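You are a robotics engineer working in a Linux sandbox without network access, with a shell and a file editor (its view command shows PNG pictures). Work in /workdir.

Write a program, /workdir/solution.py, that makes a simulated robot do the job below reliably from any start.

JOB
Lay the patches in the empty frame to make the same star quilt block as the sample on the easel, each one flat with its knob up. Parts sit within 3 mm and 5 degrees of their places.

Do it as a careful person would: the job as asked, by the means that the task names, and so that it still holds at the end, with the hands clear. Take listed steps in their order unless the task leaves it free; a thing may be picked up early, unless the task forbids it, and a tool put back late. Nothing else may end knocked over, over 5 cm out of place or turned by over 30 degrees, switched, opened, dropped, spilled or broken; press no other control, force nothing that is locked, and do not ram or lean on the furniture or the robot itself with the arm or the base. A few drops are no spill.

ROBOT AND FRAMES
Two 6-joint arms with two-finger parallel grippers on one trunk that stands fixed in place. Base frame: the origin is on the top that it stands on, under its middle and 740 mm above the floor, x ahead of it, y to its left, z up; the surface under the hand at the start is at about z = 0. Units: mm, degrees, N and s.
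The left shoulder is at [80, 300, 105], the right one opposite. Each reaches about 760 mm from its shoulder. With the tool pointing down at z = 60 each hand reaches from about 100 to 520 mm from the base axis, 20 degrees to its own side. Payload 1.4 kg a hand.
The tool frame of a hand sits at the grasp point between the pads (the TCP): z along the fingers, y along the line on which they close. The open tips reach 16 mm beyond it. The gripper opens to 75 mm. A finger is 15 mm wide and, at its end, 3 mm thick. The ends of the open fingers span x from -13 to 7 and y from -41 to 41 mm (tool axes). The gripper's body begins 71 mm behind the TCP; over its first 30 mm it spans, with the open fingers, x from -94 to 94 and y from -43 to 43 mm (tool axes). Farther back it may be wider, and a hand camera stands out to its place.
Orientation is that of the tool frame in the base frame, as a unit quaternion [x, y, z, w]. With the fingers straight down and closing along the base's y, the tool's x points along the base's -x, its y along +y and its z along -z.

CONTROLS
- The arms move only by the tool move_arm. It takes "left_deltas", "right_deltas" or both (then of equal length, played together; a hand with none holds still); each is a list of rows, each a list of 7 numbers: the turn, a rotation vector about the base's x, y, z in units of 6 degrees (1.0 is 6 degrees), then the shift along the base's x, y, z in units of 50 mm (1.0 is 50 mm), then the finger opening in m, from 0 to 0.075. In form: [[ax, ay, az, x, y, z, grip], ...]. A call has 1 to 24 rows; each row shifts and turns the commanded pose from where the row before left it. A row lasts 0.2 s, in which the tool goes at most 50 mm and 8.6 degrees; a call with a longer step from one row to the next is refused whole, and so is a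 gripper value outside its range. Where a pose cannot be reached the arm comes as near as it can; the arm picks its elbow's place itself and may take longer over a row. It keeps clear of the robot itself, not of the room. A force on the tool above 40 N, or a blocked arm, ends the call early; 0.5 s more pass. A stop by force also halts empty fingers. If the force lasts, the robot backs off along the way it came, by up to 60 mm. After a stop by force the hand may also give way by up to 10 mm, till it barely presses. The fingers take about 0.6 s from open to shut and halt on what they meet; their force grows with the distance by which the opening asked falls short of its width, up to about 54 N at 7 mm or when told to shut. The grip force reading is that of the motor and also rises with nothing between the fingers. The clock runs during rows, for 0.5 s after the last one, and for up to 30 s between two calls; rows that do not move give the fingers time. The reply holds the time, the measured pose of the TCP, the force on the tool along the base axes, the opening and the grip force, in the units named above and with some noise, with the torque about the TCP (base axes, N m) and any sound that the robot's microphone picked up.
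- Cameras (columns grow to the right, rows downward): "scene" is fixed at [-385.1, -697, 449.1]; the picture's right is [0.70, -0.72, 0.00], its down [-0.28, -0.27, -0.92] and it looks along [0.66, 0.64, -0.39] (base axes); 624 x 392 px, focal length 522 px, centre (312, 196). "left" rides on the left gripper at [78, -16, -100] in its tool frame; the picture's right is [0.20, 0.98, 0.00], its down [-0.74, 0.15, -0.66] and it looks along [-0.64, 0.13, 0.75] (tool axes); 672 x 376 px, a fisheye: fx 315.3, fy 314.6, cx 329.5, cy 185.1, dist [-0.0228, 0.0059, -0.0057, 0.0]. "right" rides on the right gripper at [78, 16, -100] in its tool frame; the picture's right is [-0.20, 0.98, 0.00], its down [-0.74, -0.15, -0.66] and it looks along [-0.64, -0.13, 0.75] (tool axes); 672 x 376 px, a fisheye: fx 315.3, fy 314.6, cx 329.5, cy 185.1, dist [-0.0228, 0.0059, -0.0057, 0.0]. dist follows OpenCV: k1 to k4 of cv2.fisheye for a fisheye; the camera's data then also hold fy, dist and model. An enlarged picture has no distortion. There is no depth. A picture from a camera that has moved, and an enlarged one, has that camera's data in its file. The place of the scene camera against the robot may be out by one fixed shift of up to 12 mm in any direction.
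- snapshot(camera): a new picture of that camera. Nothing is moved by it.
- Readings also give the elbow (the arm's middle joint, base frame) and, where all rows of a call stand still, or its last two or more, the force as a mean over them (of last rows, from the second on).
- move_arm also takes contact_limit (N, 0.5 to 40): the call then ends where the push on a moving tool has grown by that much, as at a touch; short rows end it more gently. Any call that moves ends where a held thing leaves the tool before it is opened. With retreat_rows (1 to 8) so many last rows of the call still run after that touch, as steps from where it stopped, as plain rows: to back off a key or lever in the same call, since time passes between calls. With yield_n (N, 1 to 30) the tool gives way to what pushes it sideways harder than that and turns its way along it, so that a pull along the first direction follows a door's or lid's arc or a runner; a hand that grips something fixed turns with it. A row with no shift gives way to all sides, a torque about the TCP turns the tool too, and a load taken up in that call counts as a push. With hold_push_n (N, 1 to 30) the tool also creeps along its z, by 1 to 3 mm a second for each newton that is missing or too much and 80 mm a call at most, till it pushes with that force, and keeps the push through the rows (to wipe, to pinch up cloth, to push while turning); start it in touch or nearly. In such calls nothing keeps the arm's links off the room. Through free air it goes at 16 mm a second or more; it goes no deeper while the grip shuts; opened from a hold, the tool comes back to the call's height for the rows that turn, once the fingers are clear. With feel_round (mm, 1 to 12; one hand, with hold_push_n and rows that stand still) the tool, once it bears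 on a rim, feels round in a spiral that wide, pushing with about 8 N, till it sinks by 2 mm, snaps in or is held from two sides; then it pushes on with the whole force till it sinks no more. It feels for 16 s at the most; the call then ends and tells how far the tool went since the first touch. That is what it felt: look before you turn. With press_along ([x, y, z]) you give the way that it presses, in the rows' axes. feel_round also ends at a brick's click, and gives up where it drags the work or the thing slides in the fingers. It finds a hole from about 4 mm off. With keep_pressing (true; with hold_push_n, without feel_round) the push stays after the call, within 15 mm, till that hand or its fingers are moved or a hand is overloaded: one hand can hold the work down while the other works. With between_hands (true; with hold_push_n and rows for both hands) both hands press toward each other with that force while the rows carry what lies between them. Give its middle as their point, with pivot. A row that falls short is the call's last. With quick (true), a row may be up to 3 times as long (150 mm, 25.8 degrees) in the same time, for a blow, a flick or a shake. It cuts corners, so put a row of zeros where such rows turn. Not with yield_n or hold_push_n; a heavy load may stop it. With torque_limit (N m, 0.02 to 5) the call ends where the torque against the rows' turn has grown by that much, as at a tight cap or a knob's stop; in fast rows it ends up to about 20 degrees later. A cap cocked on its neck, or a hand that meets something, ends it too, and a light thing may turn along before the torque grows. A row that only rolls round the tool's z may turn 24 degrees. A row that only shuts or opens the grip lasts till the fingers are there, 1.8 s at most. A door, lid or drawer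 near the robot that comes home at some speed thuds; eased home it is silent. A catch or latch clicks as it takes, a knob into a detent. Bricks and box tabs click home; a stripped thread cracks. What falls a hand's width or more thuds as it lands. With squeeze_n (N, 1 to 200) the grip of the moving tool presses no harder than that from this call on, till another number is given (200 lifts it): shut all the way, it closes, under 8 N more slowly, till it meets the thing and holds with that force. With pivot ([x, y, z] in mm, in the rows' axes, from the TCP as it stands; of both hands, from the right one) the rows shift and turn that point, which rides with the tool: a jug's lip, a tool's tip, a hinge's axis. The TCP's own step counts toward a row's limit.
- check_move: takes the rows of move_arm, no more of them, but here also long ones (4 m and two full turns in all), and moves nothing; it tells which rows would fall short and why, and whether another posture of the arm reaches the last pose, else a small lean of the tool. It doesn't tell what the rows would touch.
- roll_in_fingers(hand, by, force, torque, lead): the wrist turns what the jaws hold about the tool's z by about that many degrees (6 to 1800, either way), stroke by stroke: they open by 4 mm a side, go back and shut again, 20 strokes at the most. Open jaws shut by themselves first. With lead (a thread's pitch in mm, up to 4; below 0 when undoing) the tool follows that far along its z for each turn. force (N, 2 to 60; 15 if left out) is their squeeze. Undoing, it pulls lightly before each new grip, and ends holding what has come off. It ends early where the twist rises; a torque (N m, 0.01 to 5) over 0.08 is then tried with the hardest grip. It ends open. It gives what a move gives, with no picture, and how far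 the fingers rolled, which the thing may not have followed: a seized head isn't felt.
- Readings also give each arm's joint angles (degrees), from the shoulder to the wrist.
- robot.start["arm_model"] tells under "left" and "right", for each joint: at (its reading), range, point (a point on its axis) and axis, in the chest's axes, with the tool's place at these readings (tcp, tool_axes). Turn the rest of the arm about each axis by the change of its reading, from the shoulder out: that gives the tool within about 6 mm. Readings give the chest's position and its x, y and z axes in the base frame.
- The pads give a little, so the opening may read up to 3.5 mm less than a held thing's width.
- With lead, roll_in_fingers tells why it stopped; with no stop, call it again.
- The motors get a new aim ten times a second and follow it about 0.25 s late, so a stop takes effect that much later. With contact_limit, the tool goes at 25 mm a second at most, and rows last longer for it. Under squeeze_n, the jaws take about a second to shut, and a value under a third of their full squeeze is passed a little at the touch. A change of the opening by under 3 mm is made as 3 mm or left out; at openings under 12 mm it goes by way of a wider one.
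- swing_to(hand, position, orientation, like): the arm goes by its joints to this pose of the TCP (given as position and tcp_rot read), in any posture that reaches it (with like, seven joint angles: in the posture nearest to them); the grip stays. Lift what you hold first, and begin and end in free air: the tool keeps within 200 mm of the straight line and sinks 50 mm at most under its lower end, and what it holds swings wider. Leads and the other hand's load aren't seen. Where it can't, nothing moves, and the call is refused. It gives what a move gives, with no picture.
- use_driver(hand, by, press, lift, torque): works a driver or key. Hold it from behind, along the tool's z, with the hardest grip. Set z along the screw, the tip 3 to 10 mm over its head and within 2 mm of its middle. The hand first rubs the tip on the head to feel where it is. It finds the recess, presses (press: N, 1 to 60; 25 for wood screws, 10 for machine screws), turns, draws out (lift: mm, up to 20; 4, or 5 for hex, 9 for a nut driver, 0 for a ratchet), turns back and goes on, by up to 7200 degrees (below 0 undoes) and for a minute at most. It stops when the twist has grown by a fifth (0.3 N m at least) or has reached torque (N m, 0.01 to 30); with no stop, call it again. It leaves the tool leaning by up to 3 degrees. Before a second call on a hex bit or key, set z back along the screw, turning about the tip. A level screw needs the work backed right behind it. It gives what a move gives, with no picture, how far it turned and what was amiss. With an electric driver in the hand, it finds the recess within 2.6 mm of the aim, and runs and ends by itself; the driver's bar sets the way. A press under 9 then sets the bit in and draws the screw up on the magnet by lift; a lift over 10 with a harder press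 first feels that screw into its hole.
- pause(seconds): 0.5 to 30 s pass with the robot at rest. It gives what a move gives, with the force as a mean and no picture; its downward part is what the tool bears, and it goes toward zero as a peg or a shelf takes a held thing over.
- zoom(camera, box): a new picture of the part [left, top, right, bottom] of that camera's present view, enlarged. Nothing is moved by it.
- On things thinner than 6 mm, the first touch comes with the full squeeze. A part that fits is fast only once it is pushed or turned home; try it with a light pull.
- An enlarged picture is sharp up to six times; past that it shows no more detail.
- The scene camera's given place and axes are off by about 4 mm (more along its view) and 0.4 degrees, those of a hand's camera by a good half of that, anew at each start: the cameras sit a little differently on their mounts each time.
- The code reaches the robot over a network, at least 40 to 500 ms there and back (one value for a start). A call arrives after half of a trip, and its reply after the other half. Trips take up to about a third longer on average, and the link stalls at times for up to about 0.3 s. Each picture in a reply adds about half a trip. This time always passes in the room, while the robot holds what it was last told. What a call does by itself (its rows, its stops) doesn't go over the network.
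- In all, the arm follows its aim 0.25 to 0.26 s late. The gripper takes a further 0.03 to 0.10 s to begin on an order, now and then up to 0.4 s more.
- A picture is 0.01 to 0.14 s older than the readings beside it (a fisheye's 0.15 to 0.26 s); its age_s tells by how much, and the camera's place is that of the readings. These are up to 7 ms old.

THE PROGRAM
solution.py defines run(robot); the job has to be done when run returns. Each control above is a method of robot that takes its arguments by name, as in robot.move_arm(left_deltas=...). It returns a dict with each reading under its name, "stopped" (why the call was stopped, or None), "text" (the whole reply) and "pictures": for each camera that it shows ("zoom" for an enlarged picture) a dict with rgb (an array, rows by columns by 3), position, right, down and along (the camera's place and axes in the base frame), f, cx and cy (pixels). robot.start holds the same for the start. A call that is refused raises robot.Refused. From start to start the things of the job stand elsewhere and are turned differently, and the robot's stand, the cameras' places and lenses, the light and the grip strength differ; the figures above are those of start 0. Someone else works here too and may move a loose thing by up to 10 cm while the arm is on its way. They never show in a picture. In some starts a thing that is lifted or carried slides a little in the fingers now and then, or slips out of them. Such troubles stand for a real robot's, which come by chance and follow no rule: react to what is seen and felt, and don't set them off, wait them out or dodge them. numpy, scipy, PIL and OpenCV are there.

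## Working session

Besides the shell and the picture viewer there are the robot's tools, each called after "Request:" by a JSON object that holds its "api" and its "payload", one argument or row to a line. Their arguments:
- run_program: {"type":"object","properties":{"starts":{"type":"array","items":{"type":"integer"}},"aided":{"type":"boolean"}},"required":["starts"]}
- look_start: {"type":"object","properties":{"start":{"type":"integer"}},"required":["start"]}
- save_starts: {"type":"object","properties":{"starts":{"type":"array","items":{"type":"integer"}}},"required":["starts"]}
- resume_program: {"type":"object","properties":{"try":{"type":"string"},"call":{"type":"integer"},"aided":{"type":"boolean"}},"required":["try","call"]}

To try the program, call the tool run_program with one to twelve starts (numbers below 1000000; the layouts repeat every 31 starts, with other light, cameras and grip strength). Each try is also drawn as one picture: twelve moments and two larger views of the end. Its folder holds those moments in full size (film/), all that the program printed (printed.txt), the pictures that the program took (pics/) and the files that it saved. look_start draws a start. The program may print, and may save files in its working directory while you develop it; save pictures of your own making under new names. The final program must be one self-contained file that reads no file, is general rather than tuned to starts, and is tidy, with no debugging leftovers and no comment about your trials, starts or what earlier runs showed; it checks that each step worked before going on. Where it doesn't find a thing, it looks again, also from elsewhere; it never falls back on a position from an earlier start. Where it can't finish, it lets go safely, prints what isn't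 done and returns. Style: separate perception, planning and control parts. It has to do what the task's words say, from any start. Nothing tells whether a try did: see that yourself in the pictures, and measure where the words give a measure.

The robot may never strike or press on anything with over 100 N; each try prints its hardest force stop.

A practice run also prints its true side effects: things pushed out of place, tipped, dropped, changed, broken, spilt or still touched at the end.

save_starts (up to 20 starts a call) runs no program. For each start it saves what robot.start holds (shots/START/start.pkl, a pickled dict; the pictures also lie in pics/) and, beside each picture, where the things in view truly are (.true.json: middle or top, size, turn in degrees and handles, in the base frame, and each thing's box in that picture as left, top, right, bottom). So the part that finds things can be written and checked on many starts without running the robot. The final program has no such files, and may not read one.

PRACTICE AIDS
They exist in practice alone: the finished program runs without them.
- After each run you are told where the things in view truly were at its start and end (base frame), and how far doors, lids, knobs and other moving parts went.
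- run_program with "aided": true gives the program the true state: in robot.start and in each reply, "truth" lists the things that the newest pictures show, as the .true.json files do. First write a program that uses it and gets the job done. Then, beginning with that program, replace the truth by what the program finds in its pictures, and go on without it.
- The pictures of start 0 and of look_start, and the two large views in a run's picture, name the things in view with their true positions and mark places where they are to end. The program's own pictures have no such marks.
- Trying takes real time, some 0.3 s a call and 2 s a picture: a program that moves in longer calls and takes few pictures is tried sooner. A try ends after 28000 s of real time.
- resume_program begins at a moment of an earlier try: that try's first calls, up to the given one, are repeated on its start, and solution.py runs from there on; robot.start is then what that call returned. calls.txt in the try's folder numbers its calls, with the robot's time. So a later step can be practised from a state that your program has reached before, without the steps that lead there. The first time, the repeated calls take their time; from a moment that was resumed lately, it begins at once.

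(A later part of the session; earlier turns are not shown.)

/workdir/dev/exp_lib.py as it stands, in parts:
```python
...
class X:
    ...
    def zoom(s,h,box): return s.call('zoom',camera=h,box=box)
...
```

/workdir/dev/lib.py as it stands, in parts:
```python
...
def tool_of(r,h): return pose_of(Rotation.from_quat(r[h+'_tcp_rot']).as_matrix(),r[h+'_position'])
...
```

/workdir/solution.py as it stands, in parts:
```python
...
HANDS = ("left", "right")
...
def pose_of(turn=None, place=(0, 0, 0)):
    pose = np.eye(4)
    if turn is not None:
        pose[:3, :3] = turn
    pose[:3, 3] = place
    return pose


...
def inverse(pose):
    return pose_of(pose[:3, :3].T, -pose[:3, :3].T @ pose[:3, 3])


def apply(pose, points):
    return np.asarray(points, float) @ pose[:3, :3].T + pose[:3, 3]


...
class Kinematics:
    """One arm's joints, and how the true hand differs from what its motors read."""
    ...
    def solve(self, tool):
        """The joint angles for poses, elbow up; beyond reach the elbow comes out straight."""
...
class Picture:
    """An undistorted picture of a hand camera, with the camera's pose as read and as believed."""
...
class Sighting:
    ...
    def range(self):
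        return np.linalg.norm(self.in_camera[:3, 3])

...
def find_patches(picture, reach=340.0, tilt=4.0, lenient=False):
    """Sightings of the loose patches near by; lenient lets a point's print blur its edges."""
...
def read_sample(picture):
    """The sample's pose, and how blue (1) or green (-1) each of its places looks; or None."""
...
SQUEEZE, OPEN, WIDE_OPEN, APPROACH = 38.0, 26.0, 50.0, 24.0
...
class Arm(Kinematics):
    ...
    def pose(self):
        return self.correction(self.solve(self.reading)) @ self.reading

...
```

View /workdir/dev/t.jpg

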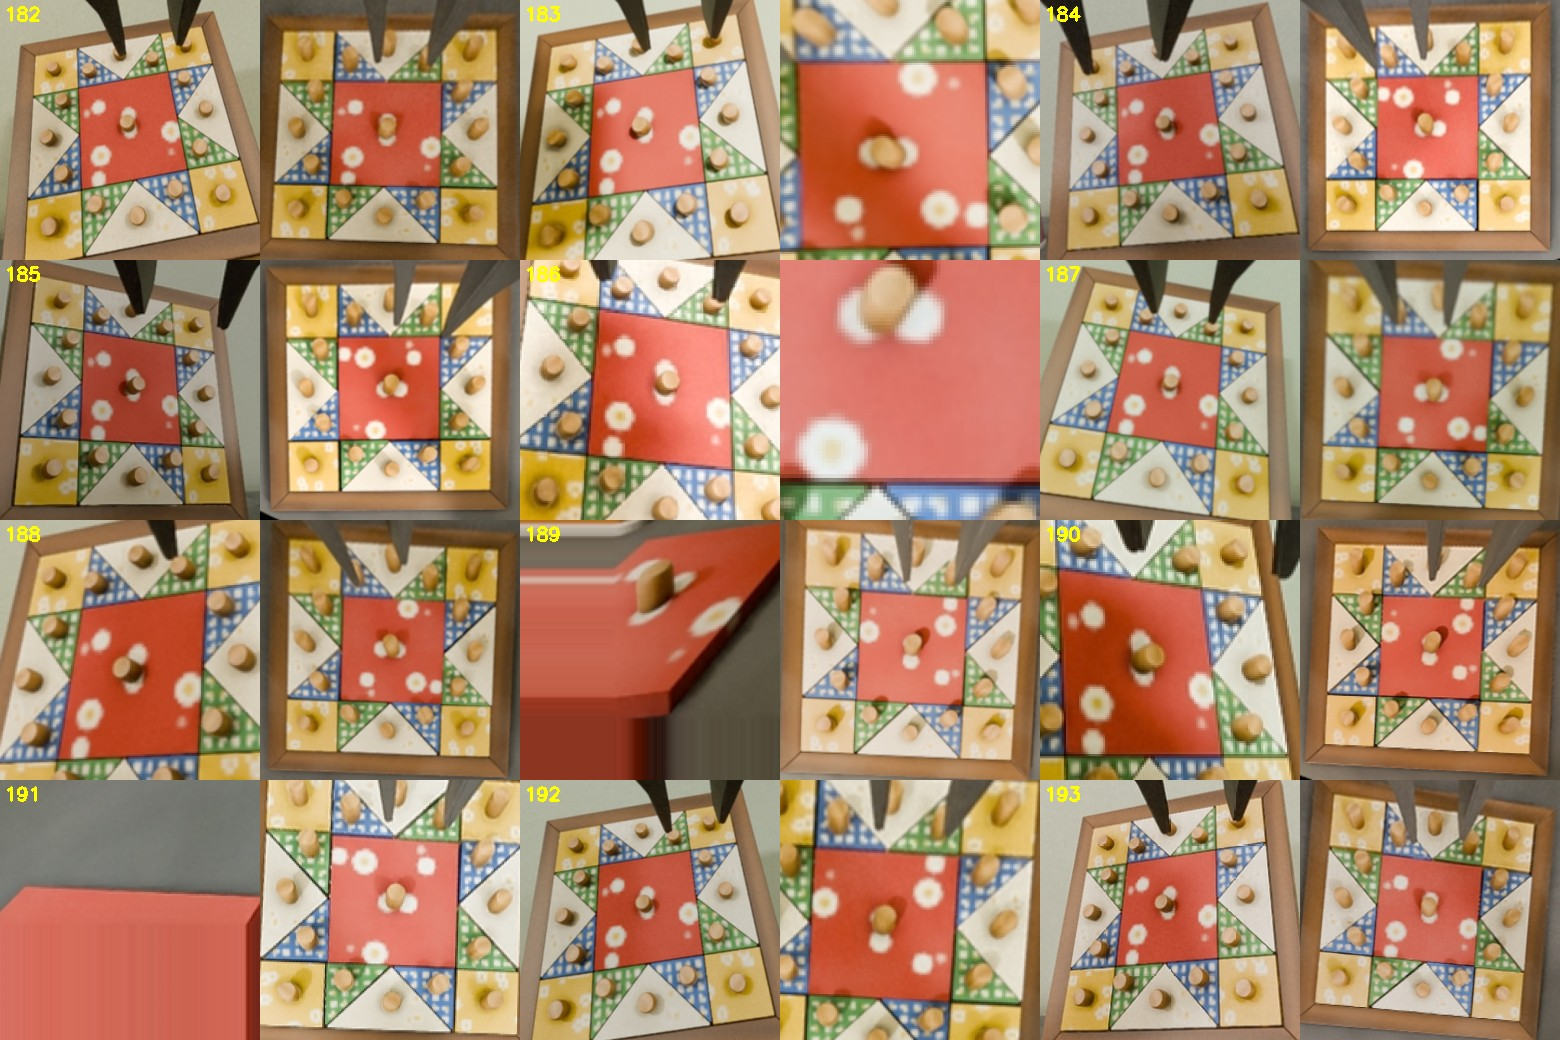

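```bash
cd /workdir && ls shots | head -40; ls shots/0 shots/0/pics start0 start0/pics 2>/dev/null; python3 - <<'EOF'
import json,glob
f=sorted(glob.glob('/workdir/shots/*/pics/*scene*true.json'))[0]
d=json.load(open(f)); print(f,type(d))
L=d if isinstance(d,list) else [v for v in d.values() if isinstance(v,list)][0]
if isinstance(d,dict): print(d.keys())
for t in L: print(json.dumps(t)[:330])
EOF
```

```text
0
1
10
11
12
13
14
15
16
17
18
19
2
20
21
22
23
24
25
26
27
28
29
3
30
4
5
6
7
8
9
shots/0:
pics
start.pkl

shots/0/pics:
000_left.json
000_left.png
000_left.true.json
000_right.json
000_right.png
000_right.true.json
000_scene.json
000_scene.png
000_scene.true.json

start0:
pics

start0/pics:
000_left.json
000_left.png
000_right.json
000_right.png
000_scene.json
000_scene.png
/workdir/shots/0/pics/000_scene.true.json <class 'dict'>
dict_keys(['time_s', 'things'])
{"name": "centre patch", "centre": [244.0, 288.0, 11.0], "size": [89.0, 89.0, 22.0], "yaw": -117.0, "tilt": 0, "foot_top_z": [0.0, 22.0], "box": [176, 174, 220, 195]}
{"name": "blue point patch", "centre": [88.0, -111.0, 11.0], "size": [43.0, 43.0, 22.0], "yaw": -122.0, "tilt": 0, "foot_top_z": [0.0, 22.0], "box": [245, 256, 270, 279]}
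{"name": "blue point patch", "centre": [293.0, -494.0, 11.0], "size": [43.0, 43.0, 22.0], "yaw": 140.0, "tilt": 0, "foot_top_z": [0.0, 22.0], "box": [518, 294, 561, 319]}
{"name": "blue point patch", "centre": [255.0, 63.0, 11.0], "size": [43.0, 43.0, 22.0], "yaw": 38.0, "tilt": 0, "foot_top_z": [0.0, 22.0], "box": [253, 203, 277, 216]}
{"name": "blue point patch", "centre": [250.0, -286.0, 11.0], "size": [43.0, 43.0, 22.0], "yaw": 117.0, "tilt": 0, "foot_top_z": [0.0, 22.0], "box": [392, 257, 418, 280]}
{"name": "green point patch", "centre": [123.0, -199.0, 11.0], "size": [43.0, 43.0, 22.0], "yaw": 55.0, "tilt": 0, "foot_top_z": [0.0, 22.0], "box": [297, 272, 304, 279]}
{"name": "green point patch", "centre": [346.0, 211.0, 11.0], "size": [43.0, 43.0, 22.0], "yaw": 9.0, "tilt": 0, "foot_top_z": [0.0, 22.0], "box": [251, 173, 265, 187]}
{"name": "green point patch", "centre": [364.0, 62.0, 11.0], "size": [43.0, 43.0, 22.0], "yaw": 74.0, "tilt": 0, "foot_top_z": [0.0, 22.0], "box": [289, 185, 315, 198]}
{"name": "green point patch", "centre": [181.0, -328.0, 11.0], "size": [43.0, 43.0, 22.0], "yaw": -97.0, "tilt": 0, "foot_top_z": [0.0, 22.0], "box": [380, 289, 420, 310]}
{"name": "large triangle patch", "centre": [481.0, 310.0, 11.0], "size": [86.0, 44.0, 22.0], "yaw": -118.0, "tilt": 0, "foot_top_z": [0.0, 22.0], "box": [259, 152, 279, 164]}
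{"name": "large triangle patch", "centre": [458.0, -272.0, 11.0], "size": [86.0, 44.0, 22.0], "yaw": 8.0, "tilt": 0, "foot_top_z": [0.0, 22.0], "box": [439, 215, 470, 234]}
{"name": "large triangle patch", "centre": [302.0, -401.0, 11.0], "size": [86.0, 44.0, 22.0], "yaw": 152.0, "tilt": 0, "foot_top_z": [0.0, 22.0], "box": [466, 273, 514, 297]}
{"name": "large triangle patch", "centre": [491.0, -151.0, 11.0], "size": [86.0, 44.0, 22.0], "yaw": 86.0, "tilt": 0, "foot_top_z": [0.0, 22.0], "box": [393, 197, 426, 215]}
{"name": "corner patch", "centre": [129.0, -433.0, 11.0], "size": [44.0, 44.0, 22.0], "yaw": 12.0, "tilt": 0, "foot_top_z": [0.0, 22.0], "box": [421, 327, 464, 361]}
{"name": "corner patch", "centre": [116.0, 135.0, 11.0], "size": [44.0, 44.0, 22.0], "yaw": 141.0, "tilt": 0, "foot_top_z": [0.0, 22.0], "box": [189, 211, 201, 226]}
{"name": "corner patch", "centre": [605.0, 74.0, 11.0], "size": [44.0, 44.0, 22.0], "yaw": 30.0, "tilt": 0, "foot_top_z": [0.0, 22.0]}
```

View /workdir/start0/pics/000_scene.png

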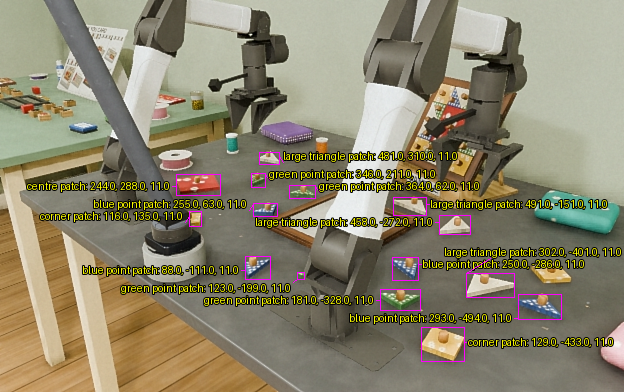

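```bash
cd /workdir && wc -l src/*.py && grep -n "period" solution.py && sed -n '/^class Shape/,/^class Thing/p' solution.py | head -150
```

```text
   230 src/a_base.py
   125 src/b_things.py
   394 src/c_see.py
   384 src/d_find.py
   232 src/e_plan.py
   194 src/f_control.py
   564 src/g_job.py
  2123 total
73:def wrap(angle, period=2 * np.pi):
74:    return (angle + period / 2) % period - period / 2
288:        self.period = 2 * np.pi / symmetry
304:        self.period = np.pi / 2
801:    for yaw in np.arange(0, shape.period, 6 * DEG):
950:    turned = abs(wrap(yaw_of(pose) - yaw_of(thing.pose), thing.shape.period))
992:            pose = pose @ flat_pose(0, 0, turn - wrap(turn, s.thing.shape.period))
1214:        twist = wrap(yaw_of(self.laid) - yaw_of(self.pose), SHAPES[self.kind].period)
1273:            for yaw in np.arange(0, 2 * np.pi - 0.1, SHAPES[place.kind].period):
1689:        yaw = wrap(yaw_of(self.frame.pose), self.frame.shape.period)
```

```bash
cd /workdir && sed -n '/^def star_places/,/^def [a-z]/p' solution.py | head -30; sed -n '/^def read_sample/,/^# ====/p' solution.py | head -70; sed -n '/^class Place/,/^# ====/p' solution.py
```

```text
def star_places():
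    """The kind and the pose in the frame of each patch of the block; None for a star's point."""
    middle = 1.5 * CELL
    places = [("centre", flat_pose(0, 0, 0, FLOOR))]
    for side in range(4):
        turn = flat_pose(0, 0, side * np.pi / 2, FLOOR)
        inset = 13.18
        places += [("corner", turn @ flat_pose(middle, middle, 0)),
                   ("large", turn @ flat_pose(2 * CELL - 18.64, 0, np.pi / 2)),
                   (None, turn @ flat_pose(CELL + inset, inset - CELL, 0)),
                   (None, turn @ flat_pose(CELL + inset, CELL - inset, -np.pi / 2))]
    return places


# The hand in tool axes: a finger's tip and root (y counted from its pad), and the gripper's body.
FINGER = (np.array([[8, 0, 16], [8, 4, 16], [-3, -0.5, 16], [-3, 4, 16], [-17, -0.5, 5],
                    [8, 9, -12], [8, 0, -12], [-26, -0.5, -12]]),
          np.array([[8, 6, -2], [8, 0, -2], [-20, -0.5, -2], [8, 28, -50], [8, 28, -72],
                    [8, 0, -72], [-46, -0.5, -40], [-30, 24, -60]]))
HAND_BODY = np.array([[x, y, z] for x, z in ((-30, -66), (12, -66), (12, -125)) for y in (-50, 50)])


@dataclass(eq=False)
class Thing:
    kind: str
    pose: np.ndarray

    @property
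    def shape(self):
        return SHAPES[self.kind]
def read_sample(picture):
    """The sample's pose, and how blue (1) or green (-1) each of its places looks; or None."""
    best, most = None, 7
    for pose in red_squares(picture):
        if not (20 * DEG < tilt_of(pose) < 100 * DEG and pose[2, 3] > 50):
            continue
        pose, votes, agreeing = pose @ flat_pose(0, 0, 0, -FLOOR), [], 0
        for kind, place in star_places():
            patch = Thing(kind or "blue", pose @ place)
            face = patch.shape.face[outside_by(patch.shape.outline, patch.shape.face) < -4]
            colours = picture.colours_at(apply(patch.pose, face), [patch])
            blue, green, own = (picture.has_colour(colours, name, faint=True).sum() / len(face)
                                for name in ("blue", "green", kind or "any"))
            votes.append(int(blue > 0.08 + 4 * green) - int(green > 0.08 + 4 * blue))
            agreeing += own > 0.3 if kind else abs(votes[-1])
        if agreeing > most:
            best, most = (pose, np.array(votes)), agreeing
    return best


def bare_table(pictures, patches):
    """Where on the map the table is bare, or will be once these patches are taken."""
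    votes = plain = 0
    for picture, colours, shown in table_views(pictures, 0, 300):
        grey = shown & (np.linalg.norm(picture.tints(colours), axis=-1) < 0.13)
        if grey.any():
            light = colours[..., 0] + 16
            votes, plain = votes + shown, plain + (grey & (light < 1.45 * np.median(light[grey])))
    bare = cv2.medianBlur(np.uint8(plain > 0.5 * votes), 5)
    for patch in patches:
        place = ((patch.pose[:2, 3] - MAP[:2, 3] + MAP_HALF) / MAP_STEP).round().astype(int)
        cv2.circle(bare, place.tolist(), int((patch.shape.radius + 12) / MAP_STEP), 1, -1)
    return bare


# ======================================================================================
class Place:
    """A place of the block; its pose and that of the patch laid there are in the frame's axes."""
    kind: str
    pose: np.ndarray
    laid: np.ndarray = None
    tries: int = 0

    @property
    def outward(self):
        """Toward the rails that its patch is laid against, which leaves room for the inner ones."""
        return np.r_[np.sign(self.pose[:2, 3]) * (abs(self.pose[:2, 3]) > 1.4 * CELL), 0]

    def is_off(self, shift, turn):
        """Whether its patch is more than so many mm or degrees from where it belongs."""
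        twist = wrap(yaw_of(self.laid) - yaw_of(self.pose), SHAPES[self.kind].period)
        return distance(self.laid, self.pose) > shift or abs(twist) > turn * DEG


@dataclass(eq=False)
class Move:
    """One arm carrying one patch, to its place or to a spot from which it is taken anew."""
    cost: float
    arm: Kinematics
    patch: Thing
    grip: np.ndarray
    goal: np.ndarray
    place: Place = None


def best_of(moves):
    return min((move for move in moves if move.cost < np.inf), key=lambda m: m.cost, default=None)


def turned(costs, steps):
    """The grip costs on the same patch turned by so many steps of GRIP_YAWS."""
    return np.roll(costs, -steps, axis=0)


class Planner:
    """Chooses which arm takes which patch by which grip, with a stop on the way where needed."""

    RELAY_COST = 9.0

    def __init__(self, arms):
        self.arms = arms
        self.solids, self.failures = [], []

    def avoid(self, arm, tool):
        self.failures.append((arm, tool))

    def costs(self, arm, pose, precise=False, grips=GRIPS):
        tools = pose @ grips
        costs = awkwardness(arm, tools, self.solids, precise)
        for failed_arm, tool in self.failures:
            if failed_arm is arm and distance(tool, pose) < 30:
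                alike = (tools[..., :3, :3] * tool[:3, :3]).sum((-1, -2))
                costs = costs + 12 * np.exp((alike - 3) / (25 * DEG) ** 2)
        return costs

    def views(self, spot, count, back):
        """Arms and tool poses that look at a spot from so far back, each from another side."""
        pose, grips = flat_pose(*spot, 0), GRIPS @ pose_of(place=(0, 0, -back))
        costs = np.array([self.costs(arm, pose, grips=grips) + np.linalg.norm(spot - arm.base) / 50
                          for arm in self.arms])
        for _ in range(count if np.isfinite(costs.min()) else 0):
            arm, yaw, lean = np.unravel_index(costs.argmin(), costs.shape)
            yield self.arms[arm], pose @ grips[yaw, lean]
            costs += 12 * np.exp(-(wrap(GRIP_YAWS - GRIP_YAWS[yaw]) / (70 * DEG)) ** 2)[:, None]

    def endings(self, arm, frame, places):
        """Each way for a patch to end at one of the places, with the costs of its grips."""
        for place in places:
            costs = self.costs(arm, frame.pose @ place.pose, precise=True)
            for yaw in np.arange(0, 2 * np.pi - 0.1, SHAPES[place.kind].period):
                steps = round(yaw / GRIP_YAWS[1])
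                yield place, place.pose @ flat_pose(0, 0, yaw), turned(costs, steps)

    def choose(self, frame, patches, places, spots):
        """The next move toward laying one of the patches, or None; spots(kind) are free spots."""
        endings = {arm: list(self.endings(arm, frame, places)) for arm in self.arms}
        picks = {(arm, patch): self.costs(arm, patch.pose)
                 for arm in self.arms for patch in patches}
        moves = [self.cheapest(pick + lay, arm, patch, goal, place)
                 for (arm, patch), pick in picks.items()
                 for place, goal, lay in endings[arm] if place.kind == patch.kind]
        if all(move.cost > self.RELAY_COST for move in moves):
            for kind in dict.fromkeys(patch.kind for patch in patches):
                lays = {arm: np.min([lay for place, _, lay in endings[arm] if place.kind == kind]
                                    or [0], 0) for arm in self.arms}
                own = {key: pick for key, pick in picks.items() if key[1].kind == kind}
                moves += self.relays(own, lays, spots(kind))
        return best_of(moves)

    def righting(self, patch, spots):
        """The move that tips a point from its foot onto its back at a spot near by, or None."""
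        spots = sorted(spots, key=lambda spot: np.linalg.norm(spot - patch.pose[:2, 3]))[:25]
        goals = [flat_pose(*spot, yaw) @ LEANING_BACK for spot in spots for yaw in GRIP_YAWS[::6]]
        picks = {arm: self.costs(arm, patch.pose, True, CORNER_GRIPS) for arm in self.arms}
        return best_of(self.cheapest(pick + self.costs(arm, goal, grips=CORNER_GRIPS), arm, patch,
                                     goal, grips=CORNER_GRIPS)
                       for arm, pick in picks.items() for goal in goals)

    def parking(self, arm, pose, grip, spots):
        """Where the arm can most easily put down the patch that it holds at this pose, or None."""
        index = np.unravel_index(abs(GRIPS - grip).sum((-1, -2)).argmin(), GRIPS.shape[:2])
        best = np.inf, None
        for spot in spots:
            costs = turned(self.costs(arm, flat_pose(*spot, 0)), index[0])[:, index[1]]
            cost = costs.min() + distance(pose, flat_pose(*spot, 0)) / 100
            if cost < best[0]:
                best = cost, flat_pose(*spot, GRIP_YAWS[costs.argmin()])
        return best[1]

    def relays(self, picks, lays, spots):
        for spot in spots:
            level = {arm: self.costs(arm, flat_pose(*spot, 0)) for arm in self.arms}
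            for steps in range(0, len(GRIP_YAWS), 3):
                there = {arm: turned(costs, steps) for arm, costs in level.items()}
                onward = self.RELAY_COST + min((there[arm] + lays[arm]).min() for arm in self.arms)
                for (arm, patch), pick in picks.items() if np.isfinite(onward) else ():
                    way = distance(patch.pose, flat_pose(*spot, 0)) / 300
                    yield self.cheapest(pick + there[arm] + onward + way, arm, patch,
                                        flat_pose(*spot, GRIP_YAWS[steps]))

    @staticmethod
    def cheapest(costs, arm, patch, goal, place=None, grips=GRIPS):
        index = np.unravel_index(costs.argmin(), costs.shape)
        return Move(costs[index], arm, patch, grips[index], goal, place)


def footprint(thing):
    return apply(thing.pose, at_height(thing.shape.outline, 0))[:, :2]


def gap_between(one, other, shifts=np.zeros(2)):
    """The gap between two convex outlines, the first shifted; below zero where they overlap."""
    gaps = []
    for first, second, sign in ((one, other, -1), (other, one, 1)):
        starts, _, normals = sides(first)
        apart = (second @ normals.T - (starts * normals).sum(1)).min(0)
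        gaps.append((apart + sign * shifts @ normals.T).max(-1))
    return np.maximum(*gaps)


def roomiest(patch, neighbours):
    """The pose in the frame, near the patch's own, that is well clear of neighbours and rails."""
    outline, shifts = footprint(patch), grid(2.0, 0.1)
    gaps = [gap_between(outline, footprint(other), shifts) for other in neighbours]
    gaps += list(INNER - abs(outline + shifts[:, None]).max(1).T)
    tightness = (np.maximum(2.0 - np.array(gaps), 0) ** 3).sum(0) + 0.05 * (shifts ** 2).sum(1)
    return shifted(patch.pose, np.r_[shifts[tightness.argmin()], 0])


def overlap(one, other):
    return gap_between(footprint(one), footprint(other)) < -3


def free_spots(bare, arms, things, kind):
    """Spots of bare table, clear of the robot and of these things, that take such a patch."""
    radius = SHAPES[kind].radius
    room = cv2.distanceTransform(np.uint8(bare), cv2.DIST_L2, 5)[::8, ::8].ravel() * MAP_STEP
    spots = (grid(MAP_HALF, 8 * MAP_STEP) + MAP[:2, 3])[room > radius + 15]
    spots = spots[spots[:, 0] > arms[0].base[0] + 60 + radius]
    spots = spots[np.min([np.linalg.norm(spots - arm.base, axis=1) for arm in arms], 0) < 430]
    for thing in things:
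        spots = spots[outside_by(footprint(thing), spots) > radius + 14]
    return spots


# ======================================================================================
```

```bash
cd /workdir && sed -n 95,345p solution.py
```

```text
    return rot([0, 0, yaw]) @ rot([0, -lean, 0]) @ TOOL_DOWN


class Kinematics:
    """One arm's joints, and how the true hand differs from what its motors read."""

    JOINTS = [0, 1, 3, 4, 5, 6]
    SQUARE = np.array([0, 0, 90, 0, 90, 0]) * DEG
    # Expected errors: joint zeros, sag of the pitch joints, camera shift and turn, mount tilt.
    ERROR_SIZES = np.r_[np.array([1, 1.5, 1.5, 2.5, 2.5, 2.5]) * DEG, [0.4 * DEG] * 4,
                        [2.0] * 3, [0.3 * DEG] * 3, 0.3 * DEG, 1.5 * DEG]

    def __init__(self, start, hand):
        model, chest = start["arm_model"][hand], np.array(start["chest position"])
        self.known = np.array(model["at"])[self.JOINTS] * DEG
        self.limits = np.array(model["range"])[self.JOINTS] * DEG
        self.points = np.array(model["point"])[self.JOINTS] + chest
        axes = np.array(model["axis"])[self.JOINTS]
        self.axes = axes / np.linalg.norm(axes, axis=1)[:, None]
        turn = Rotation.from_matrix(np.array(model["tool_axes"]).T).as_matrix()
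        self.tool = pose_of(turn, np.array(model["tcp"]) + chest)
        self.errors = np.zeros(len(self.ERROR_SIZES))

        tool, points, axes = self.chain(self.SQUARE)
        self.base, self.inward = points[0, :2], -np.sign(points[0, 1])
        self.signs = np.sign(axes[range(6), [2, 1, 1, 1, 2, 0]])
        wrist = np.r_[points[4, 0], points[5, 1:]]
        self.square_turn = tool[:3, :3]
        self.wrist_in_tool = apply(inverse(tool), wrist)
        self.shoulder = np.array([points[1, 0] - self.base[0], points[1, 2]])
        self.upper_arm = points[2, 2] - points[1, 2]
        self.forearm = (points[3] - points[2])[::2]
        self.wrist_link = wrist[0] - points[3, 0]

    def chain(self, joints):
        """The tool's pose, and a point on each joint's axis with that axis."""
        link, points, axes = np.eye(4), [], []
        for point, axis, angle in zip(self.points, self.axes, joints - self.known):
            points.append(apply(link, point))
            axes.append(link[:3, :3] @ axis)
            turn = rot(axis * angle)
            link = link @ pose_of(turn, point - turn @ point)
        return link @ self.tool, np.array(points), np.array(axes)

    def solve(self, tool):
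        """The joint angles for poses, elbow up; beyond reach the elbow comes out straight."""
        x, y, z = np.moveaxis(tool[..., :3, :3] @ self.wrist_in_tool + tool[..., :3, 3], -1, 0)
        x, y = x - self.base[0], y - self.base[1]
        azimuth = np.arctan2(y, x)
        m = np.moveaxis(tool[..., :3, :3] @ self.square_turn.T, (-2, -1), (0, 1))
        radial = np.cos(azimuth) * m[0] + np.sin(azimuth) * m[1]
        across = np.cos(azimuth) * m[1] - np.sin(azimuth) * m[0]
        pitch, swing = np.arctan2(-m[2, 0], radial[0]), np.arcsin(np.clip(across[0], -1, 1))
        roll = np.arctan2(-across[2], across[1])
        ahead = np.hypot(x, y) - self.wrist_link * np.cos(pitch) - self.shoulder[0]
        up = z + self.wrist_link * np.sin(pitch) - self.shoulder[1]
        first, second = self.upper_arm, np.hypot(*self.forearm)
        cosine = (ahead ** 2 + up ** 2 - first ** 2 - second ** 2) / (2 * first * second)
        bend = np.arccos(np.clip(cosine, -1, 1))
        shoulder = np.arctan2(ahead, up) - np.arctan2(second * np.sin(bend),
                                                      first + second * np.cos(bend))
        elbow = bend - np.arctan2(*self.forearm)
        angles = np.stack([azimuth, shoulder, elbow, pitch - shoulder - elbow, swing, roll], -1)
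        return self.SQUARE + self.signs * angles

    def room(self, joints):
        """How far the tightest joint is from its end, or the elbow from straight."""
        straight = joints[..., 2] - self.SQUARE[2] + np.arctan2(*self.forearm) - 15 * DEG
        ends = np.minimum(joints - self.limits[:, 0], self.limits[:, 1] - joints)
        return np.minimum(ends.min(-1), straight)

    def offsets(self, joints, errors):
        """True minus read joint angles: fixed zeros, and sag that grows with each load's lever."""
        upper = joints[1]
        fore = upper + joints[2] - np.pi / 2
        hand = np.cos(fore + joints[3])
        sag = errors[6:10]
        return errors[:6] + [0, sag[0] * np.sin(upper) + sag[1] * np.cos(fore),
                             sag[2] * np.cos(fore), sag[3] * hand, 0, 0]

    def mount(self, errors):
        """The tilt of the whole arm about its foot."""
        foot = flat_pose(*self.base, 0)
        return foot @ pose_of(rot([*errors[16:], 0])) @ inverse(foot)

    def correction(self, joints, errors=None):
        """What takes a pose as read at these joint angles to the true one."""
        errors = self.errors if errors is None else errors
        true = self.mount(errors) @ self.chain(joints + self.offsets(joints, errors))[0]
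        return true @ inverse(self.chain(joints)[0])

    def camera_pose(self, joints, read, errors=None):
        errors = self.errors if errors is None else errors
        return self.correction(joints, errors) @ read @ pose_of(rot(errors[13:16]), errors[10:13])

    def true_joints(self, tool):
        return self.solve(inverse(self.mount(self.errors)) @ tool)

    def reading_for(self, tool):
        """What the motors read when the hand truly has this pose."""
        joints = self.true_joints(tool)
        return inverse(self.correction(joints - self.offsets(joints, self.errors))) @ tool

    def polar(self, azimuth, radius, z, roll=0.0, lean=0.0):
        """A tool pose about the arm's axis; angles in degrees, positive toward the other arm."""
        inward = self.inward * DEG
        x, y = self.base + radius * np.array([np.cos(azimuth * inward), np.sin(azimuth * inward)])
        return pose_of(tool_turn((azimuth + roll) * inward, lean * DEG), (x, y, z))

    def to_polar(self, tool):
        """Azimuth, radius, height, roll about the vertical and the lean that is left."""
        out = tool[:2, 3] - self.base
        azimuth = np.arctan2(out[1], out[0])
        turn = rot([0, 0, -azimuth]) @ tool[:3, :3] @ TOOL_DOWN
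        roll = yaw_of(turn)
        lean = rot_vector(turn @ rot([0, 0, -roll]))
        return np.r_[azimuth, np.hypot(*out), tool[2, 3], roll, lean[:2]]

    def from_polar(self, values):
        azimuth, radius, z, roll = values[:4]
        turn = rot([0, 0, azimuth]) @ rot(np.r_[values[4:], 0]) @ rot([0, 0, roll]) @ TOOL_DOWN
        x, y = self.base + radius * np.array([np.cos(azimuth), np.sin(azimuth)])
        return pose_of(turn, (x, y, z))

    def eased(self, reading):
        """The pose with the least tilt that brings it within reach, and no joint past its end."""
        azimuth, margin = self.solve(reading)[0], 1.5 * DEG
        axis = np.r_[0, 0, 0, np.sin(azimuth), -np.cos(azimuth), 0]
        for tilt in sorted(np.arange(-20, 40, 0.5) * DEG, key=abs):
            # Tilting does not help the last joint, which is therefore left out.
            if self.room(np.r_[self.solve(nudged(reading, tilt * axis))[:5], 0]) > margin:
                reading = nudged(reading, tilt * axis)
                break
        joints = self.solve(reading)
        within = np.clip(joints, *(self.limits + [margin, -margin]).T)
        return self.chain(within)[0] @ inverse(self.chain(joints)[0]) @ reading


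# ======================================================================================
# The things
# ======================================================================================

CELL = 45.0
THICKNESS = 8.0
KNOB_RADIUS, KNOB_MIDDLE, KNOB_TOP = 6.0, 15.0, 22.0
KNOB_RIM = 4.55            # how far from its axis the rounded top of a held knob is seen to end
FLOOR, RAIL_TOP = 8.0, 14.0
INNER, OUTER = 90.5, 108.5


def square(half):
    return half * np.array([[-1.0, -1.0], [1.0, -1.0], [1.0, 1.0], [-1.0, 1.0]])


def circle(radius, count=12):
    angles = np.arange(count) * 2 * np.pi / count
    return radius * np.c_[np.cos(angles), np.sin(angles)]


def at_height(points, z):
    return np.c_[points, np.full(len(points), z)]


def sides(outline):
    """Start, end and outward normal of each side of an anticlockwise outline."""
    ends = np.roll(outline, -1, axis=0)
    along = ends - outline
    return outline, ends, along[:, ::-1] * [1, -1] / np.linalg.norm(along, axis=1)[:, None]


def outside_by(outline, points):
    """How far points lie beyond the sides of a convex outline (below zero: inside)."""
    starts, _, normals = sides(outline)
    return (points[:, :2] @ normals.T - (starts * normals).sum(1)).max(1)


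def prism(outline, bottom, top):
    """An upright convex solid as half-spaces (normal, offset)."""
    starts, _, normals = sides(outline)
    walls = np.c_[normals, np.zeros(len(normals)), (starts * normals).sum(1)]
    return np.vstack([walls, [0, 0, 1, top], [0, 0, -1, -bottom]])


def grid(half, step):
    line = np.arange(-half, half + step / 2, step)
    return np.stack(np.meshgrid(line, line), -1).reshape(-1, 2)


class PatchShape:
    """A flat piece; its origin is on its underside, under the knob."""

    def __init__(self, outline, symmetry):
        self.outline = np.array(outline, float)
        self.period = 2 * np.pi / symmetry
        self.radius = np.linalg.norm(self.outline, axis=1).max()
        self.top, self.rounding = THICKNESS, 0.5
        self.walls = [(*side, 0.0) for side in zip(*sides(self.outline))]
        self.solids = [prism(self.outline, 0.3, THICKNESS - 0.3),
                       prism(circle(KNOB_RADIUS + 1.0), THICKNESS, KNOB_TOP + 1.0)]
        self.corners = np.vstack([at_height(self.outline, 0), at_height(self.outline, THICKNESS)])
        self.knob = np.vstack([at_height(circle(KNOB_RADIUS), z) for z in (THICKNESS, KNOB_TOP)])
        points = grid(self.radius, self.radius / 14)
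        self.face = at_height(points[outside_by(self.outline, points) < -2.5], THICKNESS)


class FrameShape:
    """Four rails round a floor; its origin is on the table, under its middle."""

    def __init__(self):
        self.period = np.pi / 2
        self.radius = OUTER * np.sqrt(2)
        self.top, self.rounding = RAIL_TOP, 0.6
        self.outline = square(OUTER)
        self.walls = [(*side, 0.0) for side in zip(*sides(square(OUTER)))]
        self.walls += [(*side, FLOOR) for side in zip(*sides(square(INNER)[::-1]))]
        rail = np.array([[INNER, -OUTER], [OUTER, -OUTER], [OUTER, OUTER], [INNER, OUTER]])
        turns = [rot([0, 0, k * np.pi / 2])[:2, :2] for k in range(4)]
        self.solids = [prism(rail @ turn.T, 0.3, RAIL_TOP - 0.3) for turn in turns]
        along = np.linspace(-OUTER + 8, OUTER - 8, 45)
        across = (INNER + OUTER) / 2 + np.resize([-5, 0, 5], len(along))
        points = np.vstack([np.c_[across, along] @ turn.T for turn in turns])
        self.face = at_height(points, RAIL_TOP)


POINT = PatchShape([[-12.68, -12.68], [30.61, -12.68], [-12.68, 30.61]], 1)
SHAPES = {"centre": PatchShape(square(44.5), 4),
          "corner": PatchShape(square(22.0), 4),
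          "large": PatchShape([[-43.79, -18.14], [43.79, -18.14], [0.0, 25.65]], 1),
          "blue": POINT, "green": POINT, "frame": FrameShape()}
COUNTS = {"centre": 1, "corner": 4, "large": 4, "blue": 4, "green": 4}


def star_places():
    """The kind and the pose in the frame of each patch of the block; None for a star's point."""
    middle = 1.5 * CELL
    places = [("centre", flat_pose(0, 0, 0, FLOOR))]
    for side in range(4):
        turn = flat_pose(0, 0, side * np.pi / 2, FLOOR)
        inset = 13.18
        places += [("corner", turn @ flat_pose(middle, middle, 0)),
                   ("large", turn @ flat_pose(2 * CELL - 18.64, 0, np.pi / 2)),
                   (None, turn @ flat_pose(CELL + inset, inset - CELL, 0)),
                   (None, turn @ flat_pose(CELL + inset, CELL - inset, -np.pi / 2))]
    return places


# The hand in tool axes: a finger's tip and root (y counted from its pad), and the gripper's body.
FINGER = (np.array([[8, 0, 16], [8, 4, 16], [-3, -0.5, 16], [-3, 4, 16], [-17, -0.5, 5],
                    [8, 9, -12], [8, 0, -12], [-26, -0.5, -12]]),
          np.array([[8, 6, -2], [8, 0, -2], [-20, -0.5, -2], [8, 28, -50], [8, 28, -72],
                    [8, 0, -72], [-46, -0.5, -40], [-30, 24, -60]]))
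```

```bash
cd /workdir && sed -n '/^def red_squares/,/^def read_sample/p' solution.py; sed -n '/^def pattern_of/,/^def slide_of/p' solution.py; sed -n '/^def looks_like/,/^$/p' solution.py; sed -n '/^GRIP_YAWS/,/^class Place/p' solution.py | head -70; sed -n '/^def fit(/,/^$/p' solution.py | head -8
```

```text
def red_squares(picture):
    """Poses of the red squares in a picture, with x toward their upper side."""
    red = np.uint8(picture.has_colour(picture.lab, "centre") & (picture.hidden == 0))
    red = cv2.morphologyEx(red, cv2.MORPH_OPEN, np.ones((3, 3), np.uint8))
    lens = np.array([[picture.focal, 0, picture.centre[0]], [0, picture.focal, picture.centre[1]],
                     [0, 0, 1]])
    for contour in cv2.findContours(red, cv2.RETR_EXTERNAL, cv2.CHAIN_APPROX_SIMPLE)[0]:
        hull = cv2.convexHull(contour)
        corners = cv2.approxPolyDP(hull, 0.05 * cv2.arcLength(hull, True), True)
        if cv2.contourArea(hull) < 500 or len(corners) != 4:
            continue
        model = at_height(SHAPES["centre"].outline, THICKNESS)
        _, turns, places, _ = cv2.solvePnPGeneric(model, np.float64(corners[::-1]), lens, None,
                                                  flags=cv2.SOLVEPNP_IPPE)
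        for turn, place in zip(turns, places):
            pose = picture.pose @ pose_of(rot(turn), place[:, 0])
            quarters = [pose @ flat_pose(0, 0, k * np.pi / 2) for k in range(4)]
            yield max(quarters, key=lambda quarter: quarter[2, 0])


def read_sample(picture):
def pattern_of(picture, patch):
    """The print on a patch's face, free of broad shading, on a grid; zero where it is hidden."""
    points = at_height(grid(patch.shape.radius, 1.0), THICKNESS)
    placed = apply(patch.pose, points)
    colours, shown = picture.sample(picture.project(placed))
    shown &= outside_by(patch.shape.outline, points) < -1.5
    shown &= ~covered(picture.eye, placed, [patch])
    size = int(len(points) ** 0.5)
    light, shown = np.float32([np.log(colours[:, 0] + 16), shown]).reshape(2, size, size)
    total, weight = (cv2.GaussianBlur(layer, (0, 0), 2.5) for layer in (light * shown, shown))
    return (light - total / (weight + 1e-6)) * shown


def slide_of(picture, patch, pattern):
def looks_like(picture, patch, others=(), knob=True):
    """Whether the face has the colour of its kind and a knob stands on it."""
    face = picture.colours_at(apply(patch.pose, patch.shape.face), [patch, *others])
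    least = 0.2 if patch.shape is POINT else 0.35
    if picture.has_colour(face, patch.kind, faint=True).sum() < max(least * len(face), 4):
        return False
    wood = picture.colours_at(apply(patch.pose, at_height(circle(2.5), KNOB_TOP - 4)))
    return not knob or picture.has_colour(wood, "knob", faint=True).sum() > max(len(wood) / 2, 2)

GRIP_YAWS = np.arange(0, 360, 5) * DEG
GRIP_LEANS = np.arange(-30, 41, 5) * DEG
PINCH = np.array([1.0, 0.0, 11.0])     # where the middle of a knob lies between the pads
FINGERTIP = np.array([[7.0, 0, 16], [-3, 0, 16], [-13, 0, 6]])
# Points on the gripper's body, then on the fingers' roots and the camera.
HAND_POINTS = np.array([*itertools.product((-96, -55, -15, 20), (-58, 0, 58), (-75, -130)),
                        *itertools.product((-30, 8), (-25, 25), (-35,)),
                        *itertools.product((90,), (-28, 0, 28), (-70, -115))], float)


def grip_pose(yaw, lean):
    """The tool in the axes of the patch that it takes, with the fingertips just over the face."""
    turn = tool_turn(yaw, lean)
    place = -turn @ PINCH
    place[2] = THICKNESS + 2.5 - (FINGERTIP @ turn[2]).min()
    return pose_of(turn, place)


GRIPS = np.array([[grip_pose(yaw, lean) for lean in GRIP_LEANS] for yaw in GRIP_YAWS])
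# A point that has fallen on its side is taken by its faces above the knob, and let go leaning back.
CORNER_GRIPS = flat_pose(0, 0, 0, 11.5) @ GRIPS[::len(GRIP_YAWS) // 2]
LEANING_BACK = pose_of(rot([38 * DEG, 0, 0]), (0, 0, 5))


def foot_of(pose):
    """Where a point on its side stands once the fingers set it upright; y is toward its knob."""
    x, y, _ = apply(pose, [0, 0, THICKNESS / 2])
    floor = apply(pose, POINT.corners)[:, 2].min()
    return flat_pose(x, y, np.arctan2(-pose[0, 2], pose[1, 2]), floor)


def awkwardness(arm, tools, solids, precise=False):
    """A cost for each of these tool poses, laid out as GRIPS; infinite where one can't be used."""
    lifted = tools.copy()
    lifted[..., 2, 3] += 22 if precise else 8
    room = np.minimum(*(arm.room(arm.true_joints(t) - arm.errors[:6]) for t in (tools, lifted)))
    room /= DEG
    points = np.einsum("...ij,pj->...pi", tools[..., :3, :3], HAND_POINTS) + tools[..., None, :3, 3]
    x, y, z = np.moveaxis(points, -1, 0)
    trunk = np.hypot(x, y) - np.where(z < 65, 50, 26)
    shoulders = np.linalg.norm([x - arm.base[0] + 30, abs(y) - abs(arm.base[1]),
                                np.maximum(z - 110, 0)], axis=0) - 73
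    others = [(points @ solid[:, :3].T - solid[:, 3]).max(-1) for solid in solids]
    body, clear = np.minimum(trunk, shoulders).min(-1), np.min([z - KNOB_TOP, *others], 0).min(-1)
    cost = (np.maximum(14 - room, 0) / 6) ** 2 + (GRIP_LEANS / DEG / (7 if precise else 16)) ** 2
    cost += (np.maximum(25 - np.minimum(body, clear), 0) / 8) ** 2
    round_trunk = np.maximum(140 - tools[..., 0, 3], 0) * (arm.inward * tools[..., 1, 3] > 0)
    cost += (round_trunk / 45) ** 2
    # The robot's own body is known only roughly here; its controller has the last word on that.
    return np.where((room > 2.0) & (clear > 3.0) & (body > -12.0), cost, np.inf)


def easel_solid(sample):
    """Half-spaces round the easel that holds the sample."""
    solid = prism(square(135) - [25, 0], -250, 35)
    normals = solid[:, :3] @ sample[:3, :3].T
    return np.c_[normals, solid[:, 3] + normals @ sample[:3, 3]]


@dataclass(eq=False)
class Place:
def fit(picture, thing, spread, others=(), riders=()):
    """Where the picture shows a thing that is believed to be at its pose, or None.
```

```bash
cd /workdir && sed -n '/^class Picture/,/^class Edges/p' solution.py; sed -n '/^def fit(/,/^def support_of/p' solution.py | head -70; sed -n '/^def doubt/,/^$/p' solution.py; sed -n '/    def look(/,/^$/p' solution.py
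```

```text
class Picture:
    """An undistorted picture of a hand camera, with the camera's pose as read and as believed."""

    def __init__(self, shot, arm, tool, opening):
        self.lab = cv2.cvtColor(shot["rgb"].astype(np.float32) / 255, cv2.COLOR_RGB2LAB)
        self.lab = cv2.GaussianBlur(self.lab, (0, 0), 0.7)
        self.cast = np.zeros(2)
        tints = self.tints(self.lab[::8, ::8].reshape(-1, 3))
        self.cast = np.median(tints[np.linalg.norm(tints, axis=1) < 0.3], axis=0)
        self.focal = shot["f"]
        self.centre = np.array([shot["cx"], shot["cy"]]) - 0.5
        axes = Rotation.from_matrix(np.c_[shot["right"], shot["down"], shot["along"]])
        self.read = self.pose = pose_of(axes.as_matrix(), shot["position"])
        self.arm, self.joints, self.reading = arm, arm.solve(tool), tool
        self.hidden = np.zeros(self.lab.shape[:2], np.uint8)
        for side, part in itertools.product((-1, 1), FINGER):
            self.hide(apply(tool, (part + [0, opening / 2, 0]) * [1, side, 1]))
        self.hide(apply(tool, HAND_BODY))
        self.recalibrate()

    def recalibrate(self):
        self.pose = self.arm.camera_pose(self.joints, self.read)
        self.tool = self.arm.correction(self.joints) @ self.reading

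    @property
    def eye(self):
        return self.pose[:3, 3]

    def tints(self, colours):
        """Colourfulness as a 2-vector that does not depend on brightness or the camera's cast."""
        return colours[..., 1:] / (colours[..., :1] + 16) - self.cast

    def has_colour(self, colours, name, faint=False):
        tints = self.tints(colours)
        hue, width, weakest, strongest = COLOURS[name]
        strength = np.linalg.norm(tints, axis=-1)
        off = abs(wrap(np.arctan2(tints[..., 1], tints[..., 0]) / DEG - hue, 360))
        weakest = 0.5 * weakest if faint else weakest
        return (off <= width) & (strength >= weakest) & (strength < strongest)

    def to_camera(self, points):
        return (points - self.eye) @ self.pose[:3, :3]

    def project(self, points):
        seen = self.to_camera(points)
        return self.focal * seen[..., :2] / np.maximum(seen[..., 2:], 1.0) + self.centre

    def hide(self, corners):
        hull = cv2.convexHull(self.project(corners).round().astype(np.int32))
        cv2.fillConvexPoly(self.hidden, hull, 1)

    def sample(self, pixels):
        """The colours at these pixels, and which of them are in the picture and not hidden."""
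        flat = pixels.reshape(-1, pixels.shape[-2], 2).astype(np.float32)
        colours = cv2.remap(self.lab, flat, None, cv2.INTER_LINEAR, borderMode=cv2.BORDER_REPLICATE)
        hidden = cv2.remap(self.hidden, flat, None, cv2.INTER_NEAREST, borderValue=1)
        return colours.reshape(*pixels.shape[:-1], 3), hidden.reshape(pixels.shape[:-1]) == 0

    def colours_at(self, points, things=()):
        """The colours of those points that are in plain view."""
        if not len(points):
            return np.zeros((0, 3))
        colours, shown = self.sample(self.project(points))
        return colours[shown & ~covered(self.eye, points, things)]

    def from_above(self, plane, half, step=1.0):
        """Colours and visibility on a square of a plane; rows follow its y and columns its x."""
        size = len(np.arange(-half, half + step / 2, step))
        points = apply(plane, at_height(grid(half, step), 0)).reshape(size, size, 3)
        return self.sample(self.project(points))


def covered(eye, points, things):
    """Which points lie behind a solid of these things, seen from the eye."""
    result = np.zeros(len(points), bool)
    rays = (points - eye) / np.linalg.norm(points - eye, axis=1)[:, None]
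    for thing in things:
        aside = np.linalg.norm(np.cross(rays, thing.pose[:3, 3] - eye), axis=1)
        near = np.flatnonzero(aside < thing.shape.radius + 2)
        local = inverse(thing.pose)
        start = apply(local, points[near])
        way = apply(local, eye) - start
        for solid in thing.shape.solids if len(near) else ():
            gap, rate = solid[:, 3] - start @ solid[:, :3].T, way @ solid[:, :3].T
            crossing = gap / np.where(abs(rate) < 1e-9, 1e-9, rate)
            enters = np.where(rate <= -1e-9, crossing, 0).max(1)
            leaves = np.where(rate > -1e-9, crossing, 1).min(1)
            result[near] |= leaves - enters > 0.004
    return result


OUTLINE, CREASE, FOOT = range(3)


def edge_points(eye, thing, others):
    """Wall, role, place, outward direction and visibility of points along a thing's edges."""
    shape, local_eye, lines = thing.shape, apply(inverse(thing.pose), eye), []
    for wall, (start, end, normal, foot) in enumerate(shape.walls):
        length = np.linalg.norm(end - start)
        shares = np.linspace(1.5, length - 1.5, int(np.clip(length / 2, 20, 70))) / length
        line = start + shares[:, None] * (end - start)
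        # The edges are rounded: each is seen where the line of sight grazes it.
        sight = np.array([(local_eye[:2] - start) @ normal, local_eye[2] - shape.top])
        grazed = np.array([sight[1], -sight[0]]) / np.linalg.norm(sight)
        seen = [(OUTLINE, shape.top - shape.rounding, grazed)] if sight[0] <= 0 else [
            (CREASE, shape.top - shape.rounding, [0.7, 0.7]), (FOOT, foot + shape.rounding, grazed)]
        for role, z, (out, up) in seen:
            points = at_height(line + shape.rounding * (out - 1) * normal, z + shape.rounding * up)
            lines.append(np.c_[np.tile([wall, role, *normal, 0], (len(line), 1)), points])
    lines = np.vstack(lines)
    points, outward = apply(thing.pose, lines[:, 5:]), lines[:, 2:5] @ thing.pose[:3, :3].T
    shown = ~covered(eye, points + 0.8 * outward, [thing]) & ~covered(eye, points, others)
    if thing.kind == "frame":
        # A patch beside a rail stands higher, and its edge outshines the rail's.
        for other in others:
            shown &= outside_by(other.shape.outline, apply(inverse(other.pose), points)) > 4
    return lines[:, 0].astype(int), lines[:, 1].astype(int), points, outward, shown


class Edges:
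def fit(picture, thing, spread, others=(), riders=()):
    """Where the picture shows a thing that is believed to be at its pose, or None.

    Riders lie on the thing and help to place it; others only hide parts of it."""
    def placed(pose):
        move = pose @ inverse(thing.pose)
        return [Thing(part.kind, move @ part.pose) for part in (thing, *riders)]

    pose = thing.pose
    for share in (1.0, 0.5, 0.1):
        pose = align(picture, placed(pose), share * spread, others)
        if pose is None:
            return None
    found = refine(picture, placed(pose), thing.pose, spread, others)
    if support_of(found) < 0.8:
        found = max(found, refine(picture, placed(thing.pose), thing.pose, spread, others),
                    key=support_of)
    return found


def support_of(found):
def doubt(across, height, tilt, turn, ray=None, depth=0.0):
    """A covariance for a step of a pose: level and upright mm, degrees, and mm along a ray."""
    sizes = [across, across, height, tilt * DEG, tilt * DEG, turn * DEG]
    spread = np.diag(np.square(sizes) + 1e-10)
    if ray is not None:
        spread[:3, :3] += np.outer(ray, ray) * depth ** 2 / (ray @ ray)
    return spread

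    def look(self, box):
        shot = self.robot.zoom(camera=self.hand, box=box)["pictures"]["zoom"]
        return Picture(shot, self, self.reading, self.opening)
```

```bash
cd /workdir && export OMP_NUM_THREADS=1 OPENBLAS_NUM_THREADS=1 && sed -n '/^def find_patches/,/^$/p' solution.py; cat > dev/prints.py <<'EOF'
"""prints.py RUN...: pickles the sample picture and the close looks at squares, with their poses"""
import sys,json; A=sys.argv[1:]
exec(open('/workdir/dev/lib.py').read())
st=pickle.load(open('/workdir/shots/0/start.pkl','rb'))
arms={h:Kinematics(st,h) for h in HANDS}
def cam(c): return pose_of(Rotation.from_matrix(np.c_[c['right'],c['down'],c['along']]).as_matrix(),c['position'])
mount={h:inverse(tool_of(st,h))@cam(st['pictures'][h]) for h in HANDS}
def load(f,opening):
    c=json.load(open(f)); c['rgb']=cv2.imread(f[:-4]+'png')[...,::-1]
    tools={h:cam(c)@inverse(mount[h]) for h in HANDS}
    h=min(HANDS,key=lambda h:abs(arms[h].solve(tools[h])[4]-np.pi/2)*200+np.linalg.norm(tools[h][:2,3]-arms[h].base)*.3)
    P=Picture(c,arms[h],tools[h],opening); P.rgb=c['rgb']; return P
if __name__=='__main__':
  for d in sorted(sum([glob.glob(f'/workdir/runs/{a}*') for a in A],[])):
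    fs=sorted(glob.glob(d+'/pics/*zoom.json'),key=lambda f:int(f.split('/')[-1].split('_')[0]))
    r=np.array([json.load(open(f))['f'] for f in fs]); r/=r[0]
    i=[k for k in range(len(fs)) if 1.6<r[k]<2.0][-1]
    P=load(fs[i],20); s=read_sample(P); out={'sample':(fs[i],s and s[0]),'looks':[]}
    for k in range(i+1,len(fs)):
        if r[k]>2.4 and r[k-1]<2.4 and len(out['looks'])<7:
            P=load(fs[k],OPEN)
            z=apply(P.tool,[0,0,35])
            for g in find_patches(P):
                if g.kind in('corner','centre') and np.linalg.norm(g.thing.pose[:2,3]-z[:2])<30: out['looks'].append((fs[k],g.kind,g.thing.pose))
    pickle.dump(out,open('/tmp/prints_'+d.split('/')[-1]+'.pkl','wb')); print(d,s is not None,[l[1] for l in out['looks']],flush=True)
EOF
nproc; time python3 dev/prints.py 037_start18
```

```text
def find_patches(picture, reach=340.0, tilt=4.0, lenient=False):
    """Sightings of the loose patches near by; lenient lets a point's print blur its edges."""
    sightings = []
    for blob, kinds in patch_blobs(picture, reach):
        if any(cv2.pointPolygonTest(blob, tuple(s.on_table[:2, 3]), False) > 0 for s in sightings):
            continue
        fits = []
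        for kind in kinds:
            shared, pose = match_outline(blob, kind, picture.eye)
            if shared > 0.8 and looks_like(picture, Thing(kind, pose), knob=False):
                ray = pose[:3, 3] - picture.eye
                spread = doubt(2.0, 1.0, tilt, 6.0, ray, 0.015 * tilt * np.linalg.norm(ray))
                found = fit(picture, Thing(kind, pose), spread)
                least = 0.5 if lenient and SHAPES[kind] is POINT and shared > 0.94 else 0.75
                if found and found.support > least and found.shown > 0.7 and looks_like(
                        picture, Thing(kind, found.pose)):
                    fits.append((kind, found))
        if fits:
            sightings.append(Sighting.of(picture, *max(fits, key=lambda pair: pair[1].support)))
    return sightings

1Traceback (most recent call last):
  File "/workdir/dev/prints.py", line 24, in <module>
    if g.kind in('corner','centre') and np.linalg.norm(g.thing.pose[:2,3]-z[:2])<30: out['looks'].append((fs[k],g.kind,g.thing.pose))
                                                       ^^^^^^^^^^^^
AttributeError: 'NoneType' object has no attribute 'pose'

real	0m2.460s
user	0m1.160s
sys	0m0.260s
```

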